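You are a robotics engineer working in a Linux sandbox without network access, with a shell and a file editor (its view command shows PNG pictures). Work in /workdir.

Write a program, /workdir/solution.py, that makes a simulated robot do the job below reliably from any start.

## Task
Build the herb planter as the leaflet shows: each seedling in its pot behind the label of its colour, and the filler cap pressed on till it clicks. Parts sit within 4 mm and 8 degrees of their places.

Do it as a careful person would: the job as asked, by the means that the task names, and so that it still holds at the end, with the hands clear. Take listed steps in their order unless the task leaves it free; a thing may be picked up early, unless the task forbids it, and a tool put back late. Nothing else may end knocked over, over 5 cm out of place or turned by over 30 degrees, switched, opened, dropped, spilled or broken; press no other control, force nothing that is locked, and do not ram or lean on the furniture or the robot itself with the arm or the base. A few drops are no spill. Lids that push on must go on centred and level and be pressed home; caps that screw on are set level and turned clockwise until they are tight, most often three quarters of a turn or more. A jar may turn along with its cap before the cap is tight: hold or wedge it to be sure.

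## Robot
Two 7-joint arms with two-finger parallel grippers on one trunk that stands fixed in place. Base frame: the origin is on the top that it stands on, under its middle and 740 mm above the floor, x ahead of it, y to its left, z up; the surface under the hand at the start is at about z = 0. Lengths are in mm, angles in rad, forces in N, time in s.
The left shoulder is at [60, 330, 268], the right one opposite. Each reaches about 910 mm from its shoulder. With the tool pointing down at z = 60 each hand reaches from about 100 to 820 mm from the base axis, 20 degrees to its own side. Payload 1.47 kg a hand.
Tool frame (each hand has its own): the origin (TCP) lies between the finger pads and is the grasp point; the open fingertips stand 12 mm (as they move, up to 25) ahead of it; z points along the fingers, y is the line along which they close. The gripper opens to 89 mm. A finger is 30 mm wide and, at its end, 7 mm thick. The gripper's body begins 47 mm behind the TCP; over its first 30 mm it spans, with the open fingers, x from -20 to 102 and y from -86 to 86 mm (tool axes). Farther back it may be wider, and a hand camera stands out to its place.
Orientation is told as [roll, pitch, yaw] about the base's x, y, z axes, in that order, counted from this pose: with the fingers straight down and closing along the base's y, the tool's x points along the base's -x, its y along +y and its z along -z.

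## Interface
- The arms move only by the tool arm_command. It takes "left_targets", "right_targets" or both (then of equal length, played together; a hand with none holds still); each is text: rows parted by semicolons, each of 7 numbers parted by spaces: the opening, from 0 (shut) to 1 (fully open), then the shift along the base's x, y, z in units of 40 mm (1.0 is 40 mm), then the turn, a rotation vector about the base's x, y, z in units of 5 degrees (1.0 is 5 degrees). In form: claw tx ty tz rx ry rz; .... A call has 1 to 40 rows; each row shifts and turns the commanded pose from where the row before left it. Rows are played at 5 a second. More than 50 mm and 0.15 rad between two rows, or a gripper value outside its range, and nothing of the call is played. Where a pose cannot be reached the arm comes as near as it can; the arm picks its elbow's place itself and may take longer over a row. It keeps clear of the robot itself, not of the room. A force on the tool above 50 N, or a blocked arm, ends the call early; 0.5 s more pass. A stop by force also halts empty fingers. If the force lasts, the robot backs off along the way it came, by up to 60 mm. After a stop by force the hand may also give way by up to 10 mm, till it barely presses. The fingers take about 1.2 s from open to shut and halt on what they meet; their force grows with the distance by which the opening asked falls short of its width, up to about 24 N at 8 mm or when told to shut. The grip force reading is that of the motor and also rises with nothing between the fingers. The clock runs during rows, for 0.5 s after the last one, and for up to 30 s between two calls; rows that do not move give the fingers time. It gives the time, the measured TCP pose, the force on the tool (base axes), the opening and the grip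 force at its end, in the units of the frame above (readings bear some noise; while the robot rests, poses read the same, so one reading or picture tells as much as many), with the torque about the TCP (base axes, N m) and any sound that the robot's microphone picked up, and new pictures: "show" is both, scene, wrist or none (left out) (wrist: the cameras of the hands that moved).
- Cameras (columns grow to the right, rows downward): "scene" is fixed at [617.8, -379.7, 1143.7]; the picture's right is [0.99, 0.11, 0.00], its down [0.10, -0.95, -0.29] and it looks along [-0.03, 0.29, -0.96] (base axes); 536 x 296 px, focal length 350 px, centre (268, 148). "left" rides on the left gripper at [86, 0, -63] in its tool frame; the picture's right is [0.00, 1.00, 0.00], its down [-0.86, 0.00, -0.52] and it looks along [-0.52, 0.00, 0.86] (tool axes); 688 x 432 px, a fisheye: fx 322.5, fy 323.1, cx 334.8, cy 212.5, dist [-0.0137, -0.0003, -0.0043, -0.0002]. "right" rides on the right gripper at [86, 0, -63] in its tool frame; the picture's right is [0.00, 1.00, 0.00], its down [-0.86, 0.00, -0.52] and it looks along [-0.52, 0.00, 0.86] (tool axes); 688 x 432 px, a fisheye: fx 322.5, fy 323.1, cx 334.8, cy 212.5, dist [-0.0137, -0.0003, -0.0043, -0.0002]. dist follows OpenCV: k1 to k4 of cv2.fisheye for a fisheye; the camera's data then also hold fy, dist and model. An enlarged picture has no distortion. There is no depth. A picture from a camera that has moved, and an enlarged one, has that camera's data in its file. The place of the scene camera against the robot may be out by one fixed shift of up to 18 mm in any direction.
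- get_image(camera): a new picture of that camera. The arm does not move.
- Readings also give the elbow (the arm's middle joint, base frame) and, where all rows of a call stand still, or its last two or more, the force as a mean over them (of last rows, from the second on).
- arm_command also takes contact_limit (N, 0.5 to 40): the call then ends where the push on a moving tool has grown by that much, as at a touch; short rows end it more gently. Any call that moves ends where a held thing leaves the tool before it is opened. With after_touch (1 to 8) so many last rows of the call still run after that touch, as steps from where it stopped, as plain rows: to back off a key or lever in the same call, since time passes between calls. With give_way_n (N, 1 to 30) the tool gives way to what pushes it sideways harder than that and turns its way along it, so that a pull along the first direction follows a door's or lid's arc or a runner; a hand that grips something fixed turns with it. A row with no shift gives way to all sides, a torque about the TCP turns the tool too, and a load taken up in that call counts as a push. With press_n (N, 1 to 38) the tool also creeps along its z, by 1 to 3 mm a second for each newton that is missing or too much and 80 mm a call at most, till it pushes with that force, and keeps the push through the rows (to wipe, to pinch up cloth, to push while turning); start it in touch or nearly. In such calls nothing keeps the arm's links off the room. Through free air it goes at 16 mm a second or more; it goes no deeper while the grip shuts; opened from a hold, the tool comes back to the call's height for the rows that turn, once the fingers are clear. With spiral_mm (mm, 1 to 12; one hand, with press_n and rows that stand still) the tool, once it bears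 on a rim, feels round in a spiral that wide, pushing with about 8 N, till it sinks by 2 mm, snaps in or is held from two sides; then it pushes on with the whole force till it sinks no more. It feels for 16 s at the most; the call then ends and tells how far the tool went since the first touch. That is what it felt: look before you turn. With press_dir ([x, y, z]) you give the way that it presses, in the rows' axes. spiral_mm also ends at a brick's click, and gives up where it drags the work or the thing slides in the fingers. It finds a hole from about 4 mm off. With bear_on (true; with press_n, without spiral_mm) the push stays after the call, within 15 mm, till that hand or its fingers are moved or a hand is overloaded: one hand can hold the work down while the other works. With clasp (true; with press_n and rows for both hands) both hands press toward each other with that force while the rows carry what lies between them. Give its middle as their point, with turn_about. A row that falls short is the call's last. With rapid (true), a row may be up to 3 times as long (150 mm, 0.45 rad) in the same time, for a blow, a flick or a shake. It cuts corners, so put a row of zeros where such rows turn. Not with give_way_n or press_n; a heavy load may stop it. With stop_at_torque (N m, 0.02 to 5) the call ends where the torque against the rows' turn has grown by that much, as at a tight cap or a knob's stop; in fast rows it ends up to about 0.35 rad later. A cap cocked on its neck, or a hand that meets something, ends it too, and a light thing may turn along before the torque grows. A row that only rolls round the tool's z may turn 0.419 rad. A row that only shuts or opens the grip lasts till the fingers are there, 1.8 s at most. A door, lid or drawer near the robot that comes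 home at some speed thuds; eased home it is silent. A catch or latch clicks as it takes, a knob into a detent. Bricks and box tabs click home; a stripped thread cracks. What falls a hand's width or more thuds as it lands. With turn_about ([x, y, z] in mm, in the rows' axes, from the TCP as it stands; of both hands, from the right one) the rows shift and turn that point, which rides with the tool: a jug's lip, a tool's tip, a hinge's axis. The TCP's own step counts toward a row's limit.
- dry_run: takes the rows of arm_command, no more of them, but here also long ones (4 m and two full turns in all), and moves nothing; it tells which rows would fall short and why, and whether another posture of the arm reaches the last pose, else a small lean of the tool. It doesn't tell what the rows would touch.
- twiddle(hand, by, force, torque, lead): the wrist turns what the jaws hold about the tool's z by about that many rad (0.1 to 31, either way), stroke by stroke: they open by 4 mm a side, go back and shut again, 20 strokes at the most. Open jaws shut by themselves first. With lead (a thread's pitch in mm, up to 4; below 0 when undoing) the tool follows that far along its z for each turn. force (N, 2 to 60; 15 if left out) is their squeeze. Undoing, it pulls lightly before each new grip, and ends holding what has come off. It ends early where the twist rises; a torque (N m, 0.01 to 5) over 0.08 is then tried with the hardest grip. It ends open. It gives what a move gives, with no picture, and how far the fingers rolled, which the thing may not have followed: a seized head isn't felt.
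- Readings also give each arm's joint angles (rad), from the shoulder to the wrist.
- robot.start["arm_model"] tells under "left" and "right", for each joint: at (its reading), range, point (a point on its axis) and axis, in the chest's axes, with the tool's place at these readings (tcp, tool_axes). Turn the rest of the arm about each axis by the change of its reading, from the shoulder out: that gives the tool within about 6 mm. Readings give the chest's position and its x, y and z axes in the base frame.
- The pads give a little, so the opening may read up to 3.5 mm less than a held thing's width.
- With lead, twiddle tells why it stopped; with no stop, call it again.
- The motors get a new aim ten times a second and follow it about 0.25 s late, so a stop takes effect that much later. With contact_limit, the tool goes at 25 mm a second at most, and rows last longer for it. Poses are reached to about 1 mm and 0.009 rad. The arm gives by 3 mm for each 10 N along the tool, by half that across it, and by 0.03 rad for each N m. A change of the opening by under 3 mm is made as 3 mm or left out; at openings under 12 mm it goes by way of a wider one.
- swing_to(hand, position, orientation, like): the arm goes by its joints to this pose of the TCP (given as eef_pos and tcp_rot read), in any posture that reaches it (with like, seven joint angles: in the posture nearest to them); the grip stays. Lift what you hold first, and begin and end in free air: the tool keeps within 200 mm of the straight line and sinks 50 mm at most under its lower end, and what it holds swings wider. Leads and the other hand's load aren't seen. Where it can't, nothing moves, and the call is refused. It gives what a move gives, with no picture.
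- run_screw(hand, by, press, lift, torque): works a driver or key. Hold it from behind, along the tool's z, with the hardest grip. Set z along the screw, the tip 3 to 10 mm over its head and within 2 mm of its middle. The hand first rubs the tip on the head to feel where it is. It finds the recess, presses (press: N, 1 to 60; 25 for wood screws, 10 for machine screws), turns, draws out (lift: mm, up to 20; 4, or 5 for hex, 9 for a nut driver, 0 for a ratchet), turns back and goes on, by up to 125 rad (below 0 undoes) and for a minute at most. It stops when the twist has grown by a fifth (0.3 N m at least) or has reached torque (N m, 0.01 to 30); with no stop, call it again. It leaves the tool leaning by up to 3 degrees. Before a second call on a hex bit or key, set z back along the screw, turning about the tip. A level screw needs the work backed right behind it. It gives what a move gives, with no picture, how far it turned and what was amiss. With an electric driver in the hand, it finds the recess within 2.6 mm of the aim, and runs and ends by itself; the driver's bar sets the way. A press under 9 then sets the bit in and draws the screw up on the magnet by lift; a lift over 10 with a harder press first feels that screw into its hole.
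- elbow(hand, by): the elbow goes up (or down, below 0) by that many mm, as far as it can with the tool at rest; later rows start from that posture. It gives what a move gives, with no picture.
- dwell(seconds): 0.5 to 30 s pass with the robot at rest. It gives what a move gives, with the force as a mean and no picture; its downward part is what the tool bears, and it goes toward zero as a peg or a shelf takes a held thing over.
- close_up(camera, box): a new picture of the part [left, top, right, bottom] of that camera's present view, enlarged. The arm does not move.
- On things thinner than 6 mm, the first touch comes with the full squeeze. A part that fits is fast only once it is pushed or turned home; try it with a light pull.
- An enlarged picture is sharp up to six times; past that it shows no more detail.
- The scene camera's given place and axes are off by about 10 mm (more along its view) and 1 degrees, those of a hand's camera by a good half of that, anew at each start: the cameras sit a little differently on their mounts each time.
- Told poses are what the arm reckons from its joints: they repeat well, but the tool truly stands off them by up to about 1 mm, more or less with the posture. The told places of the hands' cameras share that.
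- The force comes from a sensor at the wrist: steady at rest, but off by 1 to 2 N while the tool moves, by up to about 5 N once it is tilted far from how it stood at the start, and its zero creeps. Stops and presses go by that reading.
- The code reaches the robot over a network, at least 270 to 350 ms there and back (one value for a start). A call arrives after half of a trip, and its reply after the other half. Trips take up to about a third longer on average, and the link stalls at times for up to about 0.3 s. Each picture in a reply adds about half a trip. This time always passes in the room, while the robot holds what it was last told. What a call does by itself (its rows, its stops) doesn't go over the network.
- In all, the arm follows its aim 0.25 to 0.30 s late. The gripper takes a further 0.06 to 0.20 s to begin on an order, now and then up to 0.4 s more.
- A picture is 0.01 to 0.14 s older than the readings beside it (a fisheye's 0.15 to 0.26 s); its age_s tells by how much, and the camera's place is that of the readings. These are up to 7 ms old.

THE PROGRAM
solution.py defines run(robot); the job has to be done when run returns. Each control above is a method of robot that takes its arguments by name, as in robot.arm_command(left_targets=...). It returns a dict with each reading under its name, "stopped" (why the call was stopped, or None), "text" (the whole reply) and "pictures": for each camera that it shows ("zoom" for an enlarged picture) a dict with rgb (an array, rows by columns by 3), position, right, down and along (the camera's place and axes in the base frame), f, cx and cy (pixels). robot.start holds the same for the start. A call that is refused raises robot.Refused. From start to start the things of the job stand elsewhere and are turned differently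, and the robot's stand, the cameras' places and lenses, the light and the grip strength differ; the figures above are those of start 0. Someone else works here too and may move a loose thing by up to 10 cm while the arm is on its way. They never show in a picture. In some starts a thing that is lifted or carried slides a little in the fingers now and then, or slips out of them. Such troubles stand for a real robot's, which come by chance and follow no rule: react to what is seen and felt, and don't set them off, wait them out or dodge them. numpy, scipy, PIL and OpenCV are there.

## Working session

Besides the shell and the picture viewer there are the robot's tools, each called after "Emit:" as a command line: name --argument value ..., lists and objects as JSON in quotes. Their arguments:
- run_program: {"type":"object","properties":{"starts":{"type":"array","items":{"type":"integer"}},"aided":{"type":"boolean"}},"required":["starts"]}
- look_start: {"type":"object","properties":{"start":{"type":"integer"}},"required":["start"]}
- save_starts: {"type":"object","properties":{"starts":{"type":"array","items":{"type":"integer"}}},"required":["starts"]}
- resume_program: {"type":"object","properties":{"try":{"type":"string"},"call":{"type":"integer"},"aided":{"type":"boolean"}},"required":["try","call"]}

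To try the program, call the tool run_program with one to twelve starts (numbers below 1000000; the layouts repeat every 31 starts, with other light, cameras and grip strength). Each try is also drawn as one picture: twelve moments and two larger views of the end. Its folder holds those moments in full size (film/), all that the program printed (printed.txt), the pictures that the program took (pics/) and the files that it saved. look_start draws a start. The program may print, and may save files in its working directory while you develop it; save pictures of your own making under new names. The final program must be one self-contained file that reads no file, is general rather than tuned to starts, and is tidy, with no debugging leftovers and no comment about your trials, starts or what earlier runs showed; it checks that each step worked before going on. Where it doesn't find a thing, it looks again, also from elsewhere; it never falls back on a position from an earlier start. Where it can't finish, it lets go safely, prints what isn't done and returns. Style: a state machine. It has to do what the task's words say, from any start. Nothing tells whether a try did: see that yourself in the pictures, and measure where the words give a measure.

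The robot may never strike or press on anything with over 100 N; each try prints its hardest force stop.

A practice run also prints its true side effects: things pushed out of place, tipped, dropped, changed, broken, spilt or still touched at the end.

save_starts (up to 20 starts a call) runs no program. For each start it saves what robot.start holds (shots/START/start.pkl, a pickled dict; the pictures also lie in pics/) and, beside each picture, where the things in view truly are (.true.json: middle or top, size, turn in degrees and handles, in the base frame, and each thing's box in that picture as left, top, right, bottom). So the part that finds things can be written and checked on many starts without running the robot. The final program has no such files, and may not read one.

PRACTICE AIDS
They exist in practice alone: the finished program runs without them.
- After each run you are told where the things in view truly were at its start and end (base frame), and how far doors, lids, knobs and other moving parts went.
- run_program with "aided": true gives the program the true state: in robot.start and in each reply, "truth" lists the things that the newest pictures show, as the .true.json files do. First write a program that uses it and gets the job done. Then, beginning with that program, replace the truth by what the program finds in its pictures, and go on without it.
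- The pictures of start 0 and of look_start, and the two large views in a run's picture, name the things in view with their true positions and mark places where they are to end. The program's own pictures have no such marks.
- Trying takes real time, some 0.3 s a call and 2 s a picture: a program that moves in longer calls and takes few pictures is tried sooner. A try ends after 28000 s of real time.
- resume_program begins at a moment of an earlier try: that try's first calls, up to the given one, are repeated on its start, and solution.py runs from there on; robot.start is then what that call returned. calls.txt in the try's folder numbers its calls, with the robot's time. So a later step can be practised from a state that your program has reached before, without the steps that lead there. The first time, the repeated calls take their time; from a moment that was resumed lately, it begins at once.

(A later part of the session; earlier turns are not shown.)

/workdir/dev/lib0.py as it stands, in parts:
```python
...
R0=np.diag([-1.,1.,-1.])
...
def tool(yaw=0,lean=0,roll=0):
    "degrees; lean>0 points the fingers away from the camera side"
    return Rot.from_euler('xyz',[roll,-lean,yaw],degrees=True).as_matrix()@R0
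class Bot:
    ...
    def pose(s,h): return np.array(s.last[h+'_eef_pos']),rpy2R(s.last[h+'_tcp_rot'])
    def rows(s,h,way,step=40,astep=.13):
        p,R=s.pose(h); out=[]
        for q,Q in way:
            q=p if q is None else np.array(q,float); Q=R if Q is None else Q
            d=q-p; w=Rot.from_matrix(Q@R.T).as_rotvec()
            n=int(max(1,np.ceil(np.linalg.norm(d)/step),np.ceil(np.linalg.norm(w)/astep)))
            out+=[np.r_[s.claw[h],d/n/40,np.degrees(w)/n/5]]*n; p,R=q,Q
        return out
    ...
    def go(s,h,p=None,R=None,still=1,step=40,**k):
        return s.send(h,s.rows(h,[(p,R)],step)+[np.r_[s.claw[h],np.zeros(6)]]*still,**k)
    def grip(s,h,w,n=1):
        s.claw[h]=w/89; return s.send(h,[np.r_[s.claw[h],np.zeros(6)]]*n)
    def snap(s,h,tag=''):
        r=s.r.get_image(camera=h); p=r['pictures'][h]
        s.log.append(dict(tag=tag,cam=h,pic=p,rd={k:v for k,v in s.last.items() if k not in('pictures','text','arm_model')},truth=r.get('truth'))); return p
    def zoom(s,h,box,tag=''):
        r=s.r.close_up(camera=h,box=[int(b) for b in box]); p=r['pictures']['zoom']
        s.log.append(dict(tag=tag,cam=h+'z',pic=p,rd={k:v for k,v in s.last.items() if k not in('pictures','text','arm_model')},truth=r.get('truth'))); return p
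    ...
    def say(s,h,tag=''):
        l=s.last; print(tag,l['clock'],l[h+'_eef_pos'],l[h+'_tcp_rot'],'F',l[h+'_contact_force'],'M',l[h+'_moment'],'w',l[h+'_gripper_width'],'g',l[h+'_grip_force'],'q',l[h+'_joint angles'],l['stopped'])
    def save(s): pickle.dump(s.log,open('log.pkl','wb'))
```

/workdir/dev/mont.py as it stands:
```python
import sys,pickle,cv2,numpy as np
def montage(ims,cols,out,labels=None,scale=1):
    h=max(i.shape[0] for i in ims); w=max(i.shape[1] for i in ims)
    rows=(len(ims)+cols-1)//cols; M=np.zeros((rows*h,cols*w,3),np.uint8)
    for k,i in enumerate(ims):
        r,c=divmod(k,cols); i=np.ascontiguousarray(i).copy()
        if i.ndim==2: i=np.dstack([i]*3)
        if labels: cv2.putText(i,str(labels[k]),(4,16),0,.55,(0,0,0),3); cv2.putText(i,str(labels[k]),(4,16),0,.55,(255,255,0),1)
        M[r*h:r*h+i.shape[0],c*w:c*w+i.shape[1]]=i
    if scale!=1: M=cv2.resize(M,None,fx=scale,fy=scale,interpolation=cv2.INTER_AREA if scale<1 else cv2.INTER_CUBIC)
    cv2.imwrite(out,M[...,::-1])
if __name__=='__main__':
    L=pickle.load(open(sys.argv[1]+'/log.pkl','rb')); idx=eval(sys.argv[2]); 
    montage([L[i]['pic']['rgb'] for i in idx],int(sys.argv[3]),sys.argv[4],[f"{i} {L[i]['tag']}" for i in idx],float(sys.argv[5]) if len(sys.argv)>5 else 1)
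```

View /workdir/pics/m1.png

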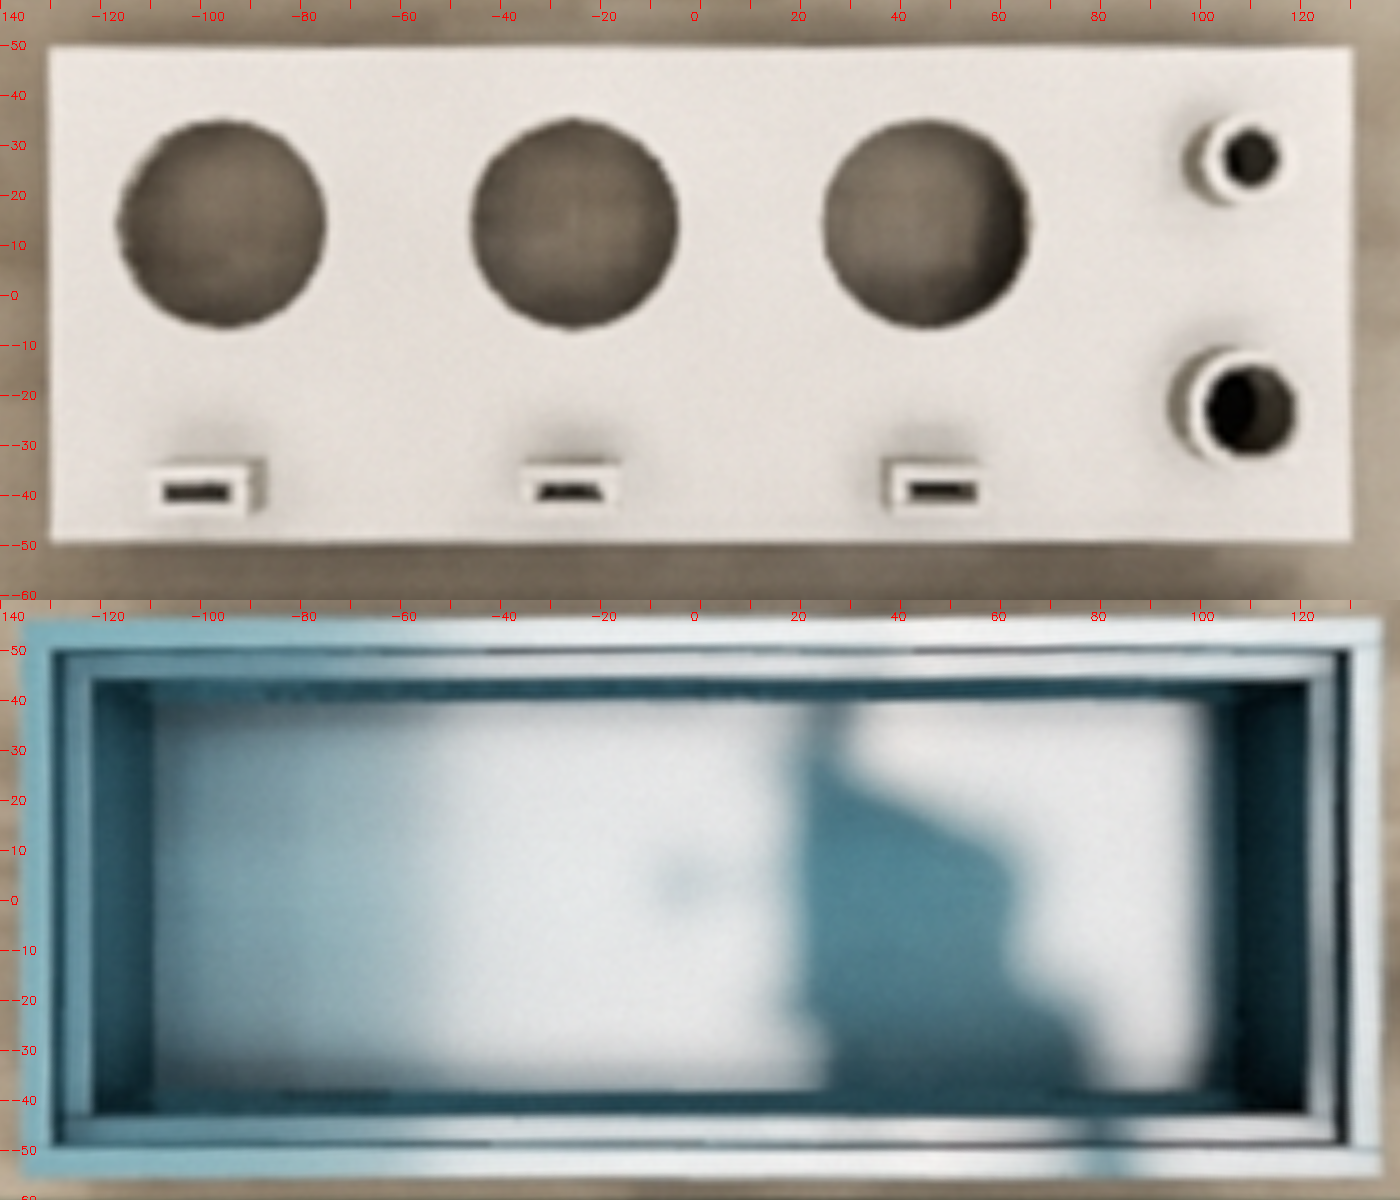

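```bash
cd /workdir/dev; python3 -c "
import pickle
from mont import montage
D=[pickle.load(open(f'../shots/{s}/start.pkl','rb')) for s in range(20)]
montage([d['pictures']['left']['rgb'] for d in D],4,'../pics/m1.png',range(20),.7)
for s,d in enumerate(D):
    p=d['pictures']; print(s,[round(p[c]['f']) for c in p],p['scene']['position'],p['left']['rgb'].shape,d['left_eef_pos'],d['left_joint angles'],d['right_eef_pos'],d['right_joint angles'])
"
```

```text
0 [350, 322, 322] [ 617.8 -379.7 1143.7] (432, 688, 3) [384.1, 77.3, 347.1] [0.695, -0.227, -0.028, 1.939, -0.009, 1.429, -2.471] [496.7, -354.7, 282.4] [-1.393, -0.408, 1.154, 2.016, 0.384, 1.318, 2.766]
1 [395, 322, 322] [ 567.  -315.6 1163.2] (432, 688, 3) [384.8, 72.1, 362.4] [0.812, -0.211, -0.122, 1.88, -0.026, 1.471, -2.447] [377.2, -267.8, 340.6] [1.276, -0.792, -0.703, 2.175, -0.48, 1.618, -2.428]
2 [407, 322, 322] [ 473.5 -361.4 1126. ] (432, 688, 3) [440.8, 140.0, 277.7] [0.7, -0.178, -0.222, 2.084, -0.038, 1.232, -2.644] [401.4, -231.0, 269.0] [1.333, -0.672, -0.829, 2.299, -0.489, 1.363, -2.405]
3 [300, 322, 322] [ 250.  -353.4 1073.2] (432, 688, 3) [453.7, 91.2, 259.6] [0.494, -0.049, 0.051, 2.005, 0.002, 1.185, -2.597] [393.5, -243.6, 315.8] [1.307, -0.709, -0.756, 2.201, -0.464, 1.508, -2.423]
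4 [353, 322, 322] [ 864.2 -319.7 1111.8] (432, 688, 3) [366.3, 138.6, 307.9] [1.072, -0.447, -0.419, 2.201, -0.178, 1.356, -2.41] [378.6, -265.7, 335.5] [1.278, -0.789, -0.71, 2.187, -0.482, 1.602, -2.426]
5 [407, 322, 322] [ 444.6 -360.7 1172.4] (432, 688, 3) [371.6, 122.4, 367.2] [0.895, -0.353, -0.246, 1.983, -0.086, 1.504, -2.47] [438.5, -256.4, 367.1] [1.621, -0.74, -0.937, 1.911, -0.579, 1.7, -2.395]
6 [321, 322, 322] [1011.9 -254.7  919.7] (432, 688, 3) [438.4, 149.0, 279.3] [0.695, -0.201, -0.227, 2.101, -0.045, 1.236, -2.653] [404.5, -225.5, 292.9] [1.354, -0.653, -0.812, 2.224, -0.463, 1.421, -2.407]
7 [383, 322, 322] [ 501.1 -371.4 1160.3] (432, 688, 3) [382.6, 83.2, 338.1] [0.648, -0.246, 0.003, 1.983, 0.002, 1.405, -2.489] [410.9, -211.6, 315.4] [1.381, -0.593, -0.805, 2.135, -0.417, 1.457, -2.421]
8 [407, 322, 322] [ 775.2 -415.7 1099.4] (432, 688, 3) [380.3, 95.8, 333.3] [0.658, -0.278, -0.023, 2.026, -0.007, 1.393, -2.501] [347.7, -180.7, 344.7] [1.073, -0.59, -0.424, 2.183, -0.234, 1.506, -2.412]
9 [402, 322, 322] [ 535.6 -337.1 1144.3] (432, 688, 3) [383.3, 81.0, 298.8] [0.641, -0.239, 0.016, 2.089, 0.003, 1.292, -2.489] [410.6, -212.9, 316.9] [1.377, -0.6, -0.799, 2.135, -0.419, 1.461, -2.417]
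10 [407, 322, 322] [1119.  -515.1  887.6] (432, 688, 3) [381.3, 88.3, 294.1] [0.646, -0.258, -0.002, 2.121, 0.0, 1.281, -2.498] [349.1, -178.1, 327.5] [1.063, -0.586, -0.428, 2.232, -0.234, 1.457, -2.414]
11 [407, 322, 322] [ 735.  -289.2 1106.8] (432, 688, 3) [376.1, 108.1, 361.3] [1.052, -0.328, -0.36, 1.967, -0.113, 1.485, -2.421] [355.4, -165.3, 336.0] [1.094, -0.539, -0.436, 2.176, -0.222, 1.464, -2.405]
12 [405, 322, 322] [1128.7 -424.3  871.7] (432, 688, 3) [429.5, 172.6, 292.6] [0.686, -0.267, -0.251, 2.122, -0.07, 1.281, -2.676] [401.6, -230.0, 279.0] [1.335, -0.668, -0.817, 2.272, -0.478, 1.388, -2.409]
13 [396, 322, 322] [ 847.4 -298.9 1097.8] (432, 688, 3) [491.9, 96.2, 260.8] [0.237, 0.054, 0.265, 1.885, -0.016, 1.204, -2.634] [339.1, -195.7, 347.4] [1.093, -0.653, -0.442, 2.206, -0.262, 1.543, -2.4]
14 [379, 322, 322] [1074.5 -385.2  949.8] (432, 688, 3) [436.2, 154.9, 262.2] [1.445, -0.346, -0.899, 2.149, -0.284, 1.225, -2.466] [341.6, -192.7, 353.6] [1.059, -0.627, -0.415, 2.18, -0.241, 1.545, -2.419]
15 [407, 322, 322] [ 759.6 -363.7 1088.7] (432, 688, 3) [379.0, 99.8, 341.8] [0.859, -0.297, -0.195, 2.012, -0.058, 1.419, -2.463] [352.0, -171.0, 350.5] [1.094, -0.555, -0.431, 2.143, -0.222, 1.513, -2.407]
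16 [379, 322, 322] [ 631.1 -408.5 1231.5] (432, 688, 3) [453.7, 92.9, 262.9] [0.494, -0.056, 0.045, 2.002, 0.003, 1.194, -2.601] [298.0, -651.6, 286.8] [-1.763, -0.361, 0.719, 2.136, 0.239, 1.293, 1.995]
17 [407, 322, 322] [1467.5 -566.6  932.7] (432, 688, 3) [380.1, 94.3, 326.1] [0.85, -0.281, -0.185, 2.044, -0.052, 1.375, -2.459] [333.1, -206.6, 366.9] [1.091, -0.679, -0.431, 2.164, -0.265, 1.609, -2.407]
18 [319, 322, 322] [1258.9 -204.5  751.8] (432, 688, 3) [372.0, 123.5, 358.4] [1.061, -0.38, -0.379, 2.014, -0.138, 1.484, -2.421] [438.8, -221.1, 294.6] [1.689, -0.768, -1.031, 2.098, -0.639, 1.52, -2.29]
19 [407, 322, 322] [ 733.3 -341.4 1153.6] (432, 688, 3) [377.0, 106.2, 337.7] [0.871, -0.316, -0.215, 2.04, -0.068, 1.41, -2.463] [343.5, -188.4, 359.8] [1.089, -0.614, -0.431, 2.152, -0.243, 1.56, -2.407]
```

View /workdir/pics/m1.png

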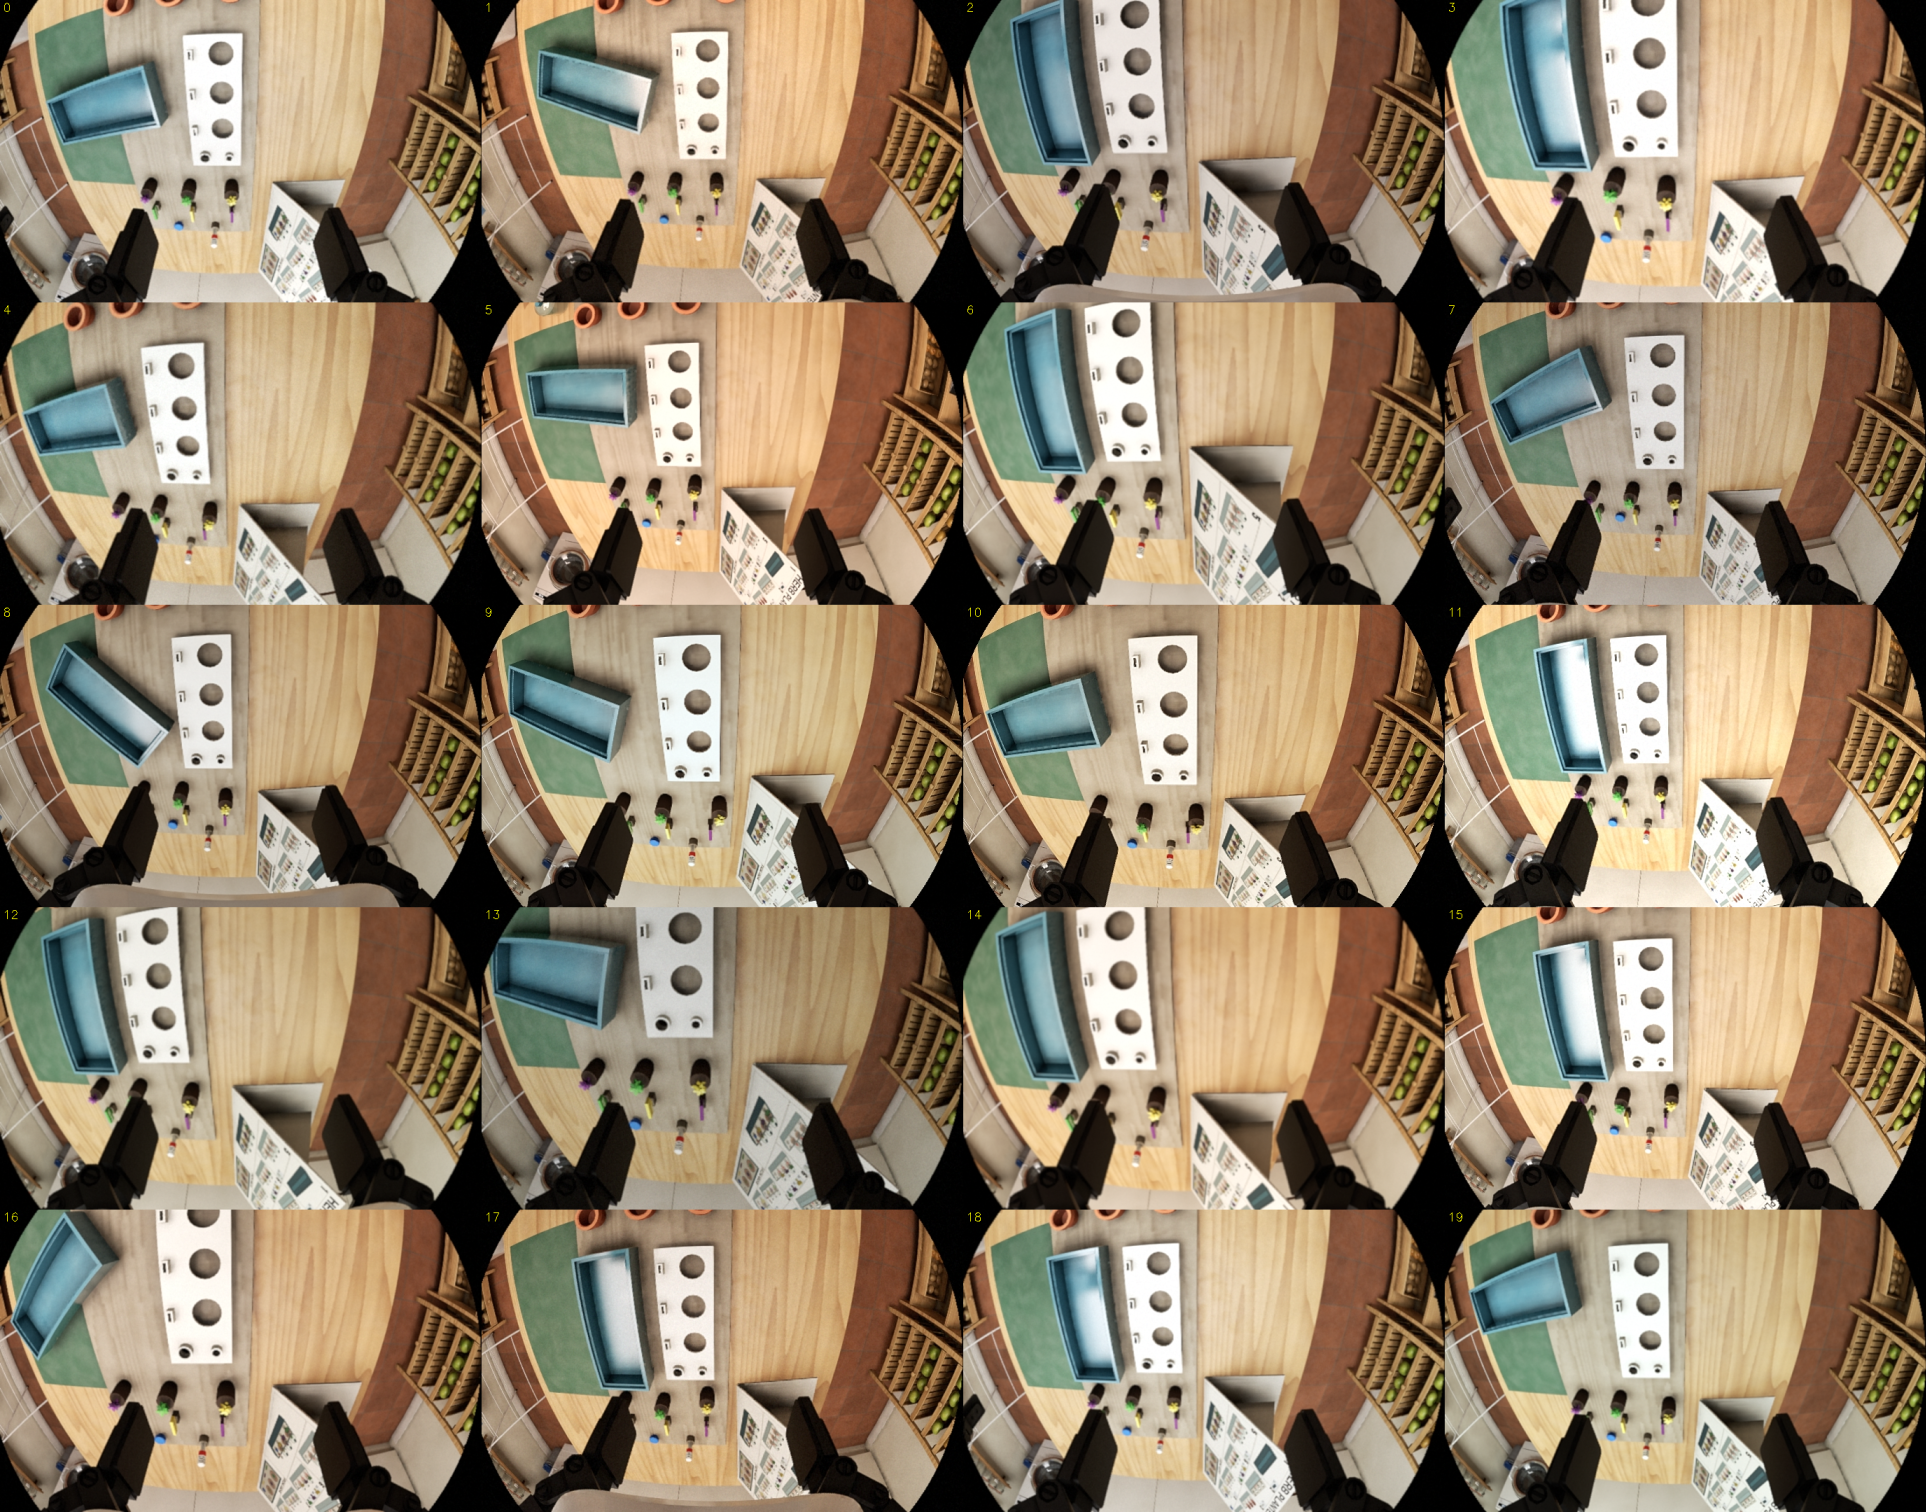

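```bash
cd /workdir/dev; cat > kin0.py <<'E'
class Kin:
    def __init__(s,start,h):
        m=start['arm_model'][h]; s.at=np.array(m['at']); s.rng=np.array(m['range']); s.C=np.array(start['chest axes']).T; s.c=np.array(start['chest position'])
        s.pt=np.array(m['point'])@s.C.T+s.c; s.ax=np.array(m['axis'])@s.C.T; s.ax/=np.linalg.norm(s.ax,axis=1)[:,None]
        s.tcp=s.C@np.array(m['tcp'])+s.c; s.R=s.C@np.array(m['tool_axes']).T; s.h=h
    def fk(s,q):
        R=np.eye(3); t=np.zeros(3); P=[];A=[]
        Q=Rot.from_rotvec(s.ax*(q-s.at)[:,None]).as_matrix()
        for i in range(7):
            P.append(R@s.pt[i]+t); A.append(R@s.ax[i]); t=t+R@(s.pt[i]-Q[i]@s.pt[i]); R=R@Q[i]
        return R@s.tcp+t,R@s.R,np.array(P),np.array(A)
    def ik(s,p,R,q0,it=60):
        q=np.array(q0,float)
        for _ in range(it):
            a,B,P,A=s.fk(q); e=np.r_[(p-a)/300,Rot.from_matrix(R@B.T).as_rotvec()]
            if np.abs(e).max()<1e-4: break
            J=np.r_[np.cross(A,a-P).T/300,A.T]; d=J.T@np.linalg.solve(J@J.T+1e-3*np.eye(6),e)
            q=np.clip(q+d*min(1,.3/np.abs(d).max()),s.rng[:,0]+.03,s.rng[:,1]-.03)
        return q,np.linalg.norm(e[:3])*300,np.linalg.norm(e[3:])
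    def solve(s,p,R):
        d=np.array(p[:2])-s.pt[0,:2]; phi=np.arctan2(d[1],d[0]); sg=1 if s.h=='right' else -1
        psi=np.arctan2(-R[1,0],-R[0,0]); j7=(sg*(phi-psi)-np.pi+np.pi)%(2*np.pi)-np.pi
        return s.ik(np.array(p,float),R,[sg*phi,0,0,1.9,0,1.3,j7])
E
cat > e2.py <<'E'
def run(robot):
    b=Bot(robot); K={h:Kin(robot.start,h) for h in('left','right')}
    np.set_printoptions(suppress=True,precision=2,linewidth=150)
    def swing(h,p,R):
        q,e,_=K[h].solve(p,R)
        try: b.last=robot.swing_to(hand=h,position=[float(v) for v in p],orientation=[float(v) for v in Rot.from_matrix(R@R0.T).as_euler('xyz')],like=[float(v) for v in q])
        except robot.Refused as x: print('REFUSED',x)
        b.say(h,'swing'); print('   like',q,e)
    def dry(h,way,tag):
        p,R=b.pose(h); rows=[]
        for q,Q in way:
            rows.append(np.r_[1,(np.array(q)-p)/40,np.degrees(Rot.from_matrix(Q@R.T).as_rotvec())/5]); p,R=np.array(q),Q
        r=robot.dry_run(**{h+'_targets':'; '.join(' '.join('%.4f'%v for v in r) for r in rows)}); print('DRY',tag,r['text'],[k for k in r])
    def view(h,tag,t,d,yaw,lean,zmin=115,half=100):
        p,R=b.pose(h); b.go(h,[p[0],p[1],200],still=0)
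        Rn=tool(yaw,lean); cam=np.array(t)-d*(Rn@np.array([-.517,0,.856])); q=cam-Rn@np.array([86,0,-63.])
        b.go(h,[q[0],q[1],200],Rn,still=0)
        q[2]=max(q[2],zmin); b.go(h,q,Rn,still=3); b.say(h,tag); print('   wanted',q.round(1))
        b.snap(h,tag); b.zoom(h,[335-half,212-half,335+half,212+half],tag)
    swing('left',[330,330,300],tool(180))
    h='right'
    swing(h,[400,-200,280],tool(-180))
    for yaw,lean,d in [(-180,-30,230),(-90,-30,230),(-45,-10,200),(-270,-10,220),(-225,10,220),(-135,10,200)]:
        if yaw==-270: b.go(h,[400,-100,220],tool(-160))
        view(h,'deck',[430,41,27],d,yaw,lean,half=140)
    view(h,'pot',[225,-119,30],170,-180,10,half=70)
    view(h,'pot',[225,-24,30],170,-135,-20,half=70)
    view(h,'cloche',[115,-24,50],220,-180,20,zmin=130,half=80)
    view(h,'cloche',[118,-216,40],220,-130,20,zmin=130,half=80)
    b.go(h,[280,-120,200],tool(-150))
    for t in [(58,-200),(118,-216),(115,-119),(115,71),(59,154),(147,118)]:
        for yaw,lean in [(-180,0),(-120,0),(-120,25),(-180,25),(-90,25),(-240,25)]:
            dry(h,[([t[0],t[1],190],tool(yaw,lean)),([t[0],t[1],100],tool(yaw,lean))],(t,yaw,lean))
    b.go(h,[430,-280,100],tool(-180))
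    for w in [89,60,45,30,15,0]:
        b.grip(h,w); b.go(h,[430,-280,32],tool(-180)); b.go(h,[430,-280,5],still=0,step=3,contact_limit=3); b.say(h,'touch %d'%w); b.snap(h,'touch%d'%w); b.go(h,[430,-280,40],still=0)
    b.go(h,[430,-180,200],tool(-180))
    b.go('left',[430,-20,130],tool(90+0,55)) if False else None
    b.save()
E
cat lib0.py kin0.py e2.py > ../solution.py
```

```text
(no output)
```

Emit:
run_program --starts '[11]'

```text
start 11: the program ran to its end; ended at 143 s after 122 calls; force stops 0; side effects: none; picture: runs/005_start11/film.png
truly, at the start (base frame, mm): glazed trough middle [430.0, -96.0, 35.0], turned 0.0 degrees; planter deck middle [430.0, 41.0, 32.0], turned 0.0 degrees; clay herb pot middle [225.0, 71.0, 30.0], turned 0.0 degrees; sweet basil seedling middle [620.0, -24.0, 44.0], turned 0.0 degrees; sweet basil label middle [692.0, -119.0, 31.0], turned 0.0 degrees; herb cloche middle [147.0, 118.0, 50.0], turned -30.0 degrees; clay herb pot middle [225.0, -24.0, 30.0], turned 0.0 degrees; red perilla seedling middle [620.0, -119.0, 44.0], turned 0.0 degrees; red perilla label middle [692.0, 71.0, 31.0], turned 0.0 degrees; herb cloche middle [115.0, -24.0, 50.0], turned 0.0 degrees; clay herb pot middle [225.0, -119.0, 30.0], turned 0.0 degrees; golden marjoram seedling middle [620.0, 71.0, 44.0], turned 0.0 degrees; golden marjoram label middle [692.0, -24.0, 31.0], turned 0.0 degrees; herb cloche middle [118.0, -216.0, 40.0], turned -52.0 degrees; water gauge middle [765.0, 26.0, 48.0], turned 0.0 degrees; filler cap middle [765.0, -74.0, 20.0], turned 0.0 degrees
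truly, at the end (base frame, mm): glazed trough middle [430.0, -96.0, 35.0], turned 0.0 degrees; planter deck middle [430.0, 41.0, 32.0], turned 0.0 degrees; clay herb pot middle [225.0, 71.0, 30.0], turned 0.0 degrees; sweet basil seedling middle [620.0, -24.0, 44.0], turned 0.0 degrees; sweet basil label middle [692.0, -119.0, 31.0], turned 0.0 degrees; herb cloche middle [147.0, 118.0, 50.0], turned -30.0 degrees; clay herb pot middle [173.0, -57.0, 30.0], turned 1.0 degrees; red perilla seedling middle [620.0, -119.0, 44.0], turned 0.0 degrees; red perilla label middle [692.0, 71.0, 31.0], turned 0.0 degrees; herb cloche middle [115.0, -24.0, 50.0], turned 0.0 degrees; clay herb pot middle [225.0, -119.0, 30.0], turned 0.0 degrees; golden marjoram seedling middle [620.0, 71.0, 44.0], turned 0.0 degrees; golden marjoram label middle [692.0, -24.0, 31.0], turned 0.0 degrees; herb cloche middle [118.0, -216.0, 40.0], turned -52.0 degrees; water gauge middle [765.0, 26.0, 48.0], turned 0.0 degrees; filler cap middle [765.0, -74.0, 20.0], turned 0.0 degrees
's line, as far along as the tool got
STOP stopped in row 5 (right hand): the force on the tool changed by as much as was asked; the commanded pose now lies on the row's line, as far along as the tool got
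touch 60 114.7 [429.9, -279.7, 21.2] [0.0, -0.003, -3.14] F [-0.2, 0.0, 0.5] M [0.01, -0.03, 0.0] w 59.9 g 0.1 q [0.321, 0.134, -0.178, 2.599, 0.059, 0.414, 0.091] stopped in row 5 (right hand): the force on the tool changed by as much as was asked; the commanded pose now lies on the row's line, as far along as the tool got
STOP stopped in row 5 (right hand): the force on the tool changed by as much as was asked; the commanded pose now lies on the row's line, as far along as the tool got
touch 45 120.9 [429.4, -279.7, 23.5] [0.0, -0.003, -3.142] F [-0.5, -0.2, 0.5] M [-0.01, -0.03, 0.0] w 44.8 g 0.1 q [0.321, 0.126, -0.178, 2.601, 0.054, 0.422, 0.094] stopped in row 5 (right hand): the force on the tool changed by as much as was asked; the commanded pose now lies on the row's line, as far along as the tool got
STOP stopped in row 4 (right hand): the force on the tool changed by as much as was asked; the commanded pose now lies on the row's line, as far along as the tool got
touch 30 127.0 [429.9, -279.5, 25.0] [0.0, 0.0, -3.14] F [-0.5, -0.1, 0.7] M [0.0, -0.06, 0.01] w 30.0 g 0.2 q [0.319, 0.12, -0.176, 2.601, 0.052, 0.422, 0.096] stopped in row 4 (right hand): the force on the tool changed by as much as was asked; the commanded pose now lies on the row's line, as far along as the tool got
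STOP stopped in row 4 (right hand): the force on the tool changed by as much as was asked; the commanded pose now lies on the row's line, as far along as the tool got
touch 15 133.2 [430.5, -279.7, 25.3] [0.0, 0.0, -3.14] F [-0.4, -0.3, 0.5] M [0.03, -0.01, -0.01] w 14.8 g 0.0 q [0.318, 0.12, -0.175, 2.601, 0.051, 0.424, 0.096] stopped in row 4 (right hand): the force on the tool changed by as much as was asked; the commanded pose now lies on the row's line, as far along as the tool got
STOP stopped in row 5 (right hand): the force on the tool changed by as much as was asked; the commanded pose now lies on the row's line, as far along as the tool got
touch 0 139.3 [430.5, -279.2, 24.6] [0.0, 0.0, -3.14] F [-0.4, -0.3, -0.2] M [0.03, -0.05, 0.0] w 0.0 g 22.3 q [0.316, 0.124, -0.173, 2.601, 0.052, 0.421, 0.098] stopped in row 5 (right hand): the force on the tool changed by as much as was asked; the commanded pose now lies on the row's line, as far along as the tool got
```

```bash
cd /workdir; cut -c1-330 runs/005*/printed.txt
```

```text
swing 3.7 [329.9, 330.2, 300.0] [0.002, 0.004, 3.142] F [-0.1, 0.1, 0.0] M [-0.02, 0.0, 0.0] w 88.8 g 0.0 q [0.016, -0.733, -0.014, 2.454, -0.007, 1.419, 0.007] None
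   like [-0.   -0.73  0.    2.45 -0.    1.42 -0.  ] 0.01156421028499311
swing 7.9 [400.1, -200.1, 280.2] [0.0, -0.002, -3.14] F [0.0, 0.1, 0.1] M [-0.03, 0.0, 0.01] w 88.8 g 0.1 q [0.36, -0.384, 0.005, 2.269, 0.002, 1.258, 0.361] None
   like [ 0.37 -0.39 -0.    2.27  0.    1.26  0.37] 0.006840898886575098
deck 15.2 [392.5, 41.5, 159.2] [0.005, 0.522, -3.136] F [0.1, -0.1, -0.1] M [0.0, 0.03, 0.01] w 88.8 g 0.1 q [0.365, 0.049, 0.597, 2.307, -0.812, 0.641, 1.581] None
   wanted [391.6  41.  159.4]
deck 22.9 [429.7, 3.0, 159.4] [-0.001, 0.522, -1.569] F [0.0, 0.2, -0.2] M [-0.01, 0.01, 0.01] w 88.8 g 0.0 q [0.745, 0.037, -0.127, 2.314, 0.782, 0.623, -1.566] None
   wanted [430.    2.6 159.4]
deck 29.5 [430.9, 39.7, 136.6] [-0.003, 0.173, -0.785] F [-0.1, 0.0, 0.0] M [-0.01, -0.01, 0.0] w 88.8 g 0.0 q [0.824, 0.291, -0.112, 1.946, 0.255, 0.935, -1.792] None
   wanted [431.2  39.8 136.6]
deck 41.7 [430.0, 35.2, 154.6] [0.0, 0.178, 1.574] F [0.1, 0.1, -0.2] M [-0.02, 0.02, -0.02] w 88.8 g 0.0 q [0.918, 0.337, -0.101, 1.805, -0.096, 1.133, 2.433] None
   wanted [430.   35.4 155.2]
deck 48.4 [464.4, 6.3, 145.3] [0.002, -0.176, 2.353] F [-0.1, 0.0, -0.2] M [-0.01, -0.01, 0.0] w 88.8 g 0.1 q [0.658, 0.295, -0.031, 1.913, 0.222, 0.974, 1.288] None
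   wanted [464.7   6.3 145.6]
deck 56.2 [456.0, 66.9, 130.5] [-0.005, -0.175, -2.361] F [-0.1, 0.0, -0.2] M [0.0, -0.01, 0.0] w 88.8 g 0.0 q [0.668, 0.538, 0.145, 1.569, -0.068, 1.215, 0.049] None
   wanted [455.4  66.4 130.5]
pot 63.3 [241.6, -119.4, 114.9] [0.002, -0.174, -3.14] F [-0.1, 0.0, -0.1] M [0.0, 0.0, -0.01] w 88.8 g 0.1 q [0.609, -0.391, 0.175, 2.751, 0.236, 0.918, 0.607] None
   wanted [ 241.2 -119.   115. ]
pot 70.5 [206.5, -42.8, 114.7] [-0.004, 0.349, -2.358] F [-0.1, 0.0, -0.2] M [0.0, 0.0, 0.0] w 88.8 g 0.0 q [0.869, -0.536, 0.361, 3.004, 0.131, 0.326, 0.311] None
   wanted [206.3 -42.7 115. ]
cloche 77.6 [184.1, -24.0, 159.1] [-0.007, -0.349, -3.136] F [-0.1, -0.1, -0.2] M [-0.01, -0.01, -0.02] w 88.8 g 0.0 q [0.723, -0.248, 0.267, 2.491, 0.396, 1.121, 0.757] None
   wanted [183.9 -24.  158.3]
cloche 84.1 [162.1, -162.1, 148.7] [0.003, -0.351, -2.272] F [0.1, -0.2, -0.3] M [0.01, 0.02, -0.03] w 88.8 g 0.0 q [0.845, -0.578, 0.136, 2.763, 0.099, 1.302, 0.031] None
   wanted [ 162.3 -163.2  148.3]
DRY ((58, -200), -180, 0) right hand would fall short: row 1, 2 (row 1: the arm would meet the robot's body; short by 36.0 mm and 0.07 rad; no clear posture reaches the last pose from here; it does with the tool turned by [-0.367, -0.367, 0.0] rad about the base axes) ['stopped', 'text', 'right hand would fall short', 'pictures'
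DRY ((58, -200), -120, 0) right hand would fall short: row 2 (row 2: joint 2, 4 at its end (1 is at the shoulder); short by 11.0 mm and 0.0 rad; another posture of the arm reaches the last pose) ['stopped', 'text', 'right hand would fall short', 'pictures']
DRY ((58, -200), -120, 25) every row is in reach ['stopped', 'text', 'every row is in reach', 'pictures']
DRY ((58, -200), -180, 25) right hand would fall short: row 1, 2 (row 1: the arm would meet the robot's body; short by 18.0 mm and 0.052 rad; no clear posture reaches the last pose from here; it does with the tool turned by [-0.244, 0.0, 0.105] rad about the base axes) ['stopped', 'text', 'right hand would fall short', 'pictures
DRY ((58, -200), -90, 25) every row is in reach ['stopped', 'text', 'every row is in reach', 'pictures']
DRY ((58, -200), -240, 25) right hand would fall short: row 1, 2 (row 1: the arm would meet the robot's body; short by 50.0 mm and 0.349 rad; no clear posture reaches the last pose from here; it does with the tool turned by [-0.489, 0.105, 0.157] rad about the base axes) ['stopped', 'text', 'right hand would fall short', 'pictur
DRY ((118, -216), -180, 0) right hand would fall short: row 1, 2 (row 1: the arm would meet the robot's body; short by 12.0 mm and 0.035 rad; no clear posture reaches the last pose from here; it does with the tool turned by [-0.262, 0.0, 0.0] rad about the base axes) ['stopped', 'text', 'right hand would fall short', 'pictures']
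DRY ((118, -216), -120, 0) right hand would fall short: row 2 (row 2: the arm would meet the robot's body; short by 42.0 mm and 0.0 rad; another posture of the arm reaches the last pose) ['stopped', 'text', 'right hand would fall short', 'pictures']
DRY ((118, -216), -120, 25) every row is in reach ['stopped', 'text', 'every row is in reach', 'pictures']
DRY ((118, -216), -180, 25) every row is in reach ['stopped', 'text', 'every row is in reach', 'pictures']
DRY ((118, -216), -90, 25) every row is in reach ['stopped', 'text', 'every row is in reach', 'pictures']
DRY ((118, -216), -240, 25) right hand would fall short: row 1, 2 (row 1: the arm would meet the robot's body; short by 39.0 mm and 0.332 rad; no clear posture reaches the last pose from here; it does with the tool turned by [-0.454, -0.262, 0.0] rad about the base axes) ['stopped', 'text', 'right hand would fall short', 'pictur
DRY ((115, -119), -180, 0) every row is in reach ['stopped', 'text', 'every row is in reach', 'pictures']
DRY ((115, -119), -120, 0) every row is in reach ['stopped', 'text', 'every row is in reach', 'pictures']
DRY ((115, -119), -120, 25) every row is in reach ['stopped', 'text', 'every row is in reach', 'pictures']
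DRY ((115, -119), -180, 25) every row is in reach ['stopped', 'text', 'every row is in reach', 'pictures']
DRY ((115, -119), -90, 25) every row is in reach ['stopped', 'text', 'every row is in reach', 'pictures']
DRY ((115, -119), -240, 25) right hand would fall short: row 2 (row 2: joint 2, 4 at its end (1 is at the shoulder); short by 10.0 mm and 0.0 rad; another posture of the arm reaches the last pose) ['stopped', 'text', 'right hand would fall short', 'pictures']
DRY ((115, 71), -180, 0) every row is in reach ['stopped', 'text', 'every row is in reach', 'pictures']
DRY ((115, 71), -120, 0) every row is in reach ['stopped', 'text', 'every row is in reach', 'pictures']
DRY ((115, 71), -120, 25) every row is in reach ['stopped', 'text', 'every row is in reach', 'pictures']
DRY ((115, 71), -180, 25) every row is in reach ['stopped', 'text', 'every row is in reach', 'pictures']
DRY ((115, 71), -90, 25) every row is in reach ['stopped', 'text', 'every row is in reach', 'pictures']
DRY ((115, 71), -240, 25) every row is in reach ['stopped', 'text', 'every row is in reach', 'pictures']
DRY ((59, 154), -180, 0) right hand would fall short: row 1, 2 (row 1: the arm would meet the other arm; short by 58.0 mm and 0.087 rad; no clear posture reaches the last pose from here; it does with the tool turned by [0.262, 0.0, 0.0] rad about the base axes) ['stopped', 'text', 'right hand would fall short', 'pictures']
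DRY ((59, 154), -120, 0) right hand would fall short: row 1, 2 (row 1: the arm would meet the other arm; short by 22.0 mm and 0.035 rad; no clear posture reaches the last pose from here; it does with the tool turned by [0.122, 0.227, 0.0] rad about the base axes) ['stopped', 'text', 'right hand would fall short', 'pictures']
DRY ((59, 154), -120, 25) right hand would fall short: row 1, 2 (row 1: the arm would meet the other arm; short by 44.0 mm and 0.087 rad; no clear posture reaches the last pose from here; it does with the tool turned by [0.244, 0.419, -0.227] rad about the base axes) ['stopped', 'text', 'right hand would fall short', 'pictures']
DRY ((59, 154), -180, 25) right hand would fall short: row 1, 2 (row 1: the arm would meet the other arm; short by 43.0 mm and 0.087 rad; another posture of the arm reaches the last pose) ['stopped', 'text', 'right hand would fall short', 'pictures']
DRY ((59, 154), -90, 25) right hand would fall short: row 1, 2 (row 1: the arm would meet the other arm; short by 66.0 mm and 0.209 rad; no clear posture reaches the last pose from here; it does with the tool turned by [0.367, 0.332, -0.157] rad about the base axes) ['stopped', 'text', 'right hand would fall short', 'pictures']
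DRY ((59, 154), -240, 25) every row is in reach ['stopped', 'text', 'every row is in reach', 'pictures']
DRY ((147, 118), -180, 0) every row is in reach ['stopped', 'text', 'every row is in reach', 'pictures']
DRY ((147, 118), -120, 0) every row is in reach ['stopped', 'text', 'every row is in reach', 'pictures']
DRY ((147, 118), -120, 25) every row is in reach ['stopped', 'text', 'every row is in reach', 'pictures']
DRY ((147, 118), -180, 25) every row is in reach ['stopped', 'text', 'every row is in reach', 'pictures']
DRY ((147, 118), -90, 25) every row is in reach ['stopped', 'text', 'every row is in reach', 'pictures']
DRY ((147, 118), -240, 25) every row is in reach ['stopped', 'text', 'every row is in reach', 'pictures']
STOP stopped in row 9 (right hand): the force on the tool changed by as much as was asked; the commanded pose now lies on the row's line, as far along as the tool got
touch 89 108.1 [430.7, -279.9, 12.4] [0.0, -0.003, -3.142] F [-0.7, -0.1, 0.6] M [-0.01, -0.03, -0.02] w 88.8 g 0.1 q [0.319, 0.166, -0.173, 2.597, 0.077, 0.386, 0.079] stopped in row 9 (right hand): the force on the tool changed by as much as was asked; the commanded pose now lies on the row's line, as far along as the tool got
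STOP stopped in row 5 (right hand): the force on the tool changed by as much as was asked; the commanded pose now lies on the row's line, as far along as the tool got
touch 60 114.7 [429.9, -279.7, 21.2] [0.0, -0.003, -3.14] F [-0.2, 0.0, 0.5] M [0.01, -0.03, 0.0] w 59.9 g 0.1 q [0.321, 0.134, -0.178, 2.599, 0.059, 0.414, 0.091] stopped in row 5 (right hand): the force on the tool changed by as much as was asked; the commanded pose now lies on the row's line, as far along as the tool got
STOP stopped in row 5 (right hand): the force on the tool changed by as much as was asked; the commanded pose now lies on the row's line, as far along as the tool got
touch 45 120.9 [429.4, -279.7, 23.5] [0.0, -0.003, -3.142] F [-0.5, -0.2, 0.5] M [-0.01, -0.03, 0.0] w 44.8 g 0.1 q [0.321, 0.126, -0.178, 2.601, 0.054, 0.422, 0.094] stopped in row 5 (right hand): the force on the tool changed by as much as was asked; the commanded pose now lies on the row's line, as far along as the tool got
STOP stopped in row 4 (right hand): the force on the tool changed by as much as was asked; the commanded pose now lies on the row's line, as far along as the tool got
touch 30 127.0 [429.9, -279.5, 25.0] [0.0, 0.0, -3.14] F [-0.5, -0.1, 0.7] M [0.0, -0.06, 0.01] w 30.0 g 0.2 q [0.319, 0.12, -0.176, 2.601, 0.052, 0.422, 0.096] stopped in row 4 (right hand): the force on the tool changed by as much as was asked; the commanded pose now lies on the row's line, as far along as the tool got
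STOP stopped in row 4 (right hand): the force on the tool changed by as much as was asked; the commanded pose now lies on the row's line, as far along as the tool got
touch 15 133.2 [430.5, -279.7, 25.3] [0.0, 0.0, -3.14] F [-0.4, -0.3, 0.5] M [0.03, -0.01, -0.01] w 14.8 g 0.0 q [0.318, 0.12, -0.175, 2.601, 0.051, 0.424, 0.096] stopped in row 4 (right hand): the force on the tool changed by as much as was asked; the commanded pose now lies on the row's line, as far along as the tool got
STOP stopped in row 5 (right hand): the force on the tool changed by as much as was asked; the commanded pose now lies on the row's line, as far along as the tool got
touch 0 139.3 [430.5, -279.2, 24.6] [0.0, 0.0, -3.14] F [-0.4, -0.3, -0.2] M [0.03, -0.05, 0.0] w 0.0 g 22.3 q [0.316, 0.124, -0.173, 2.601, 0.052, 0.421, 0.098] stopped in row 5 (right hand): the force on the tool changed by as much as was asked; the commanded pose now lies on the row's line, as far along as the tool got
```

```bash
cd /workdir; python3 dev/mont.py runs/005_start11 '[13,15,17,19]' 2 pics/m1.png; python3 dev/mont.py runs/005_start11 '[12,14,16,18,21,23]' 2 pics/m2.png
```

```text
(no output)
```

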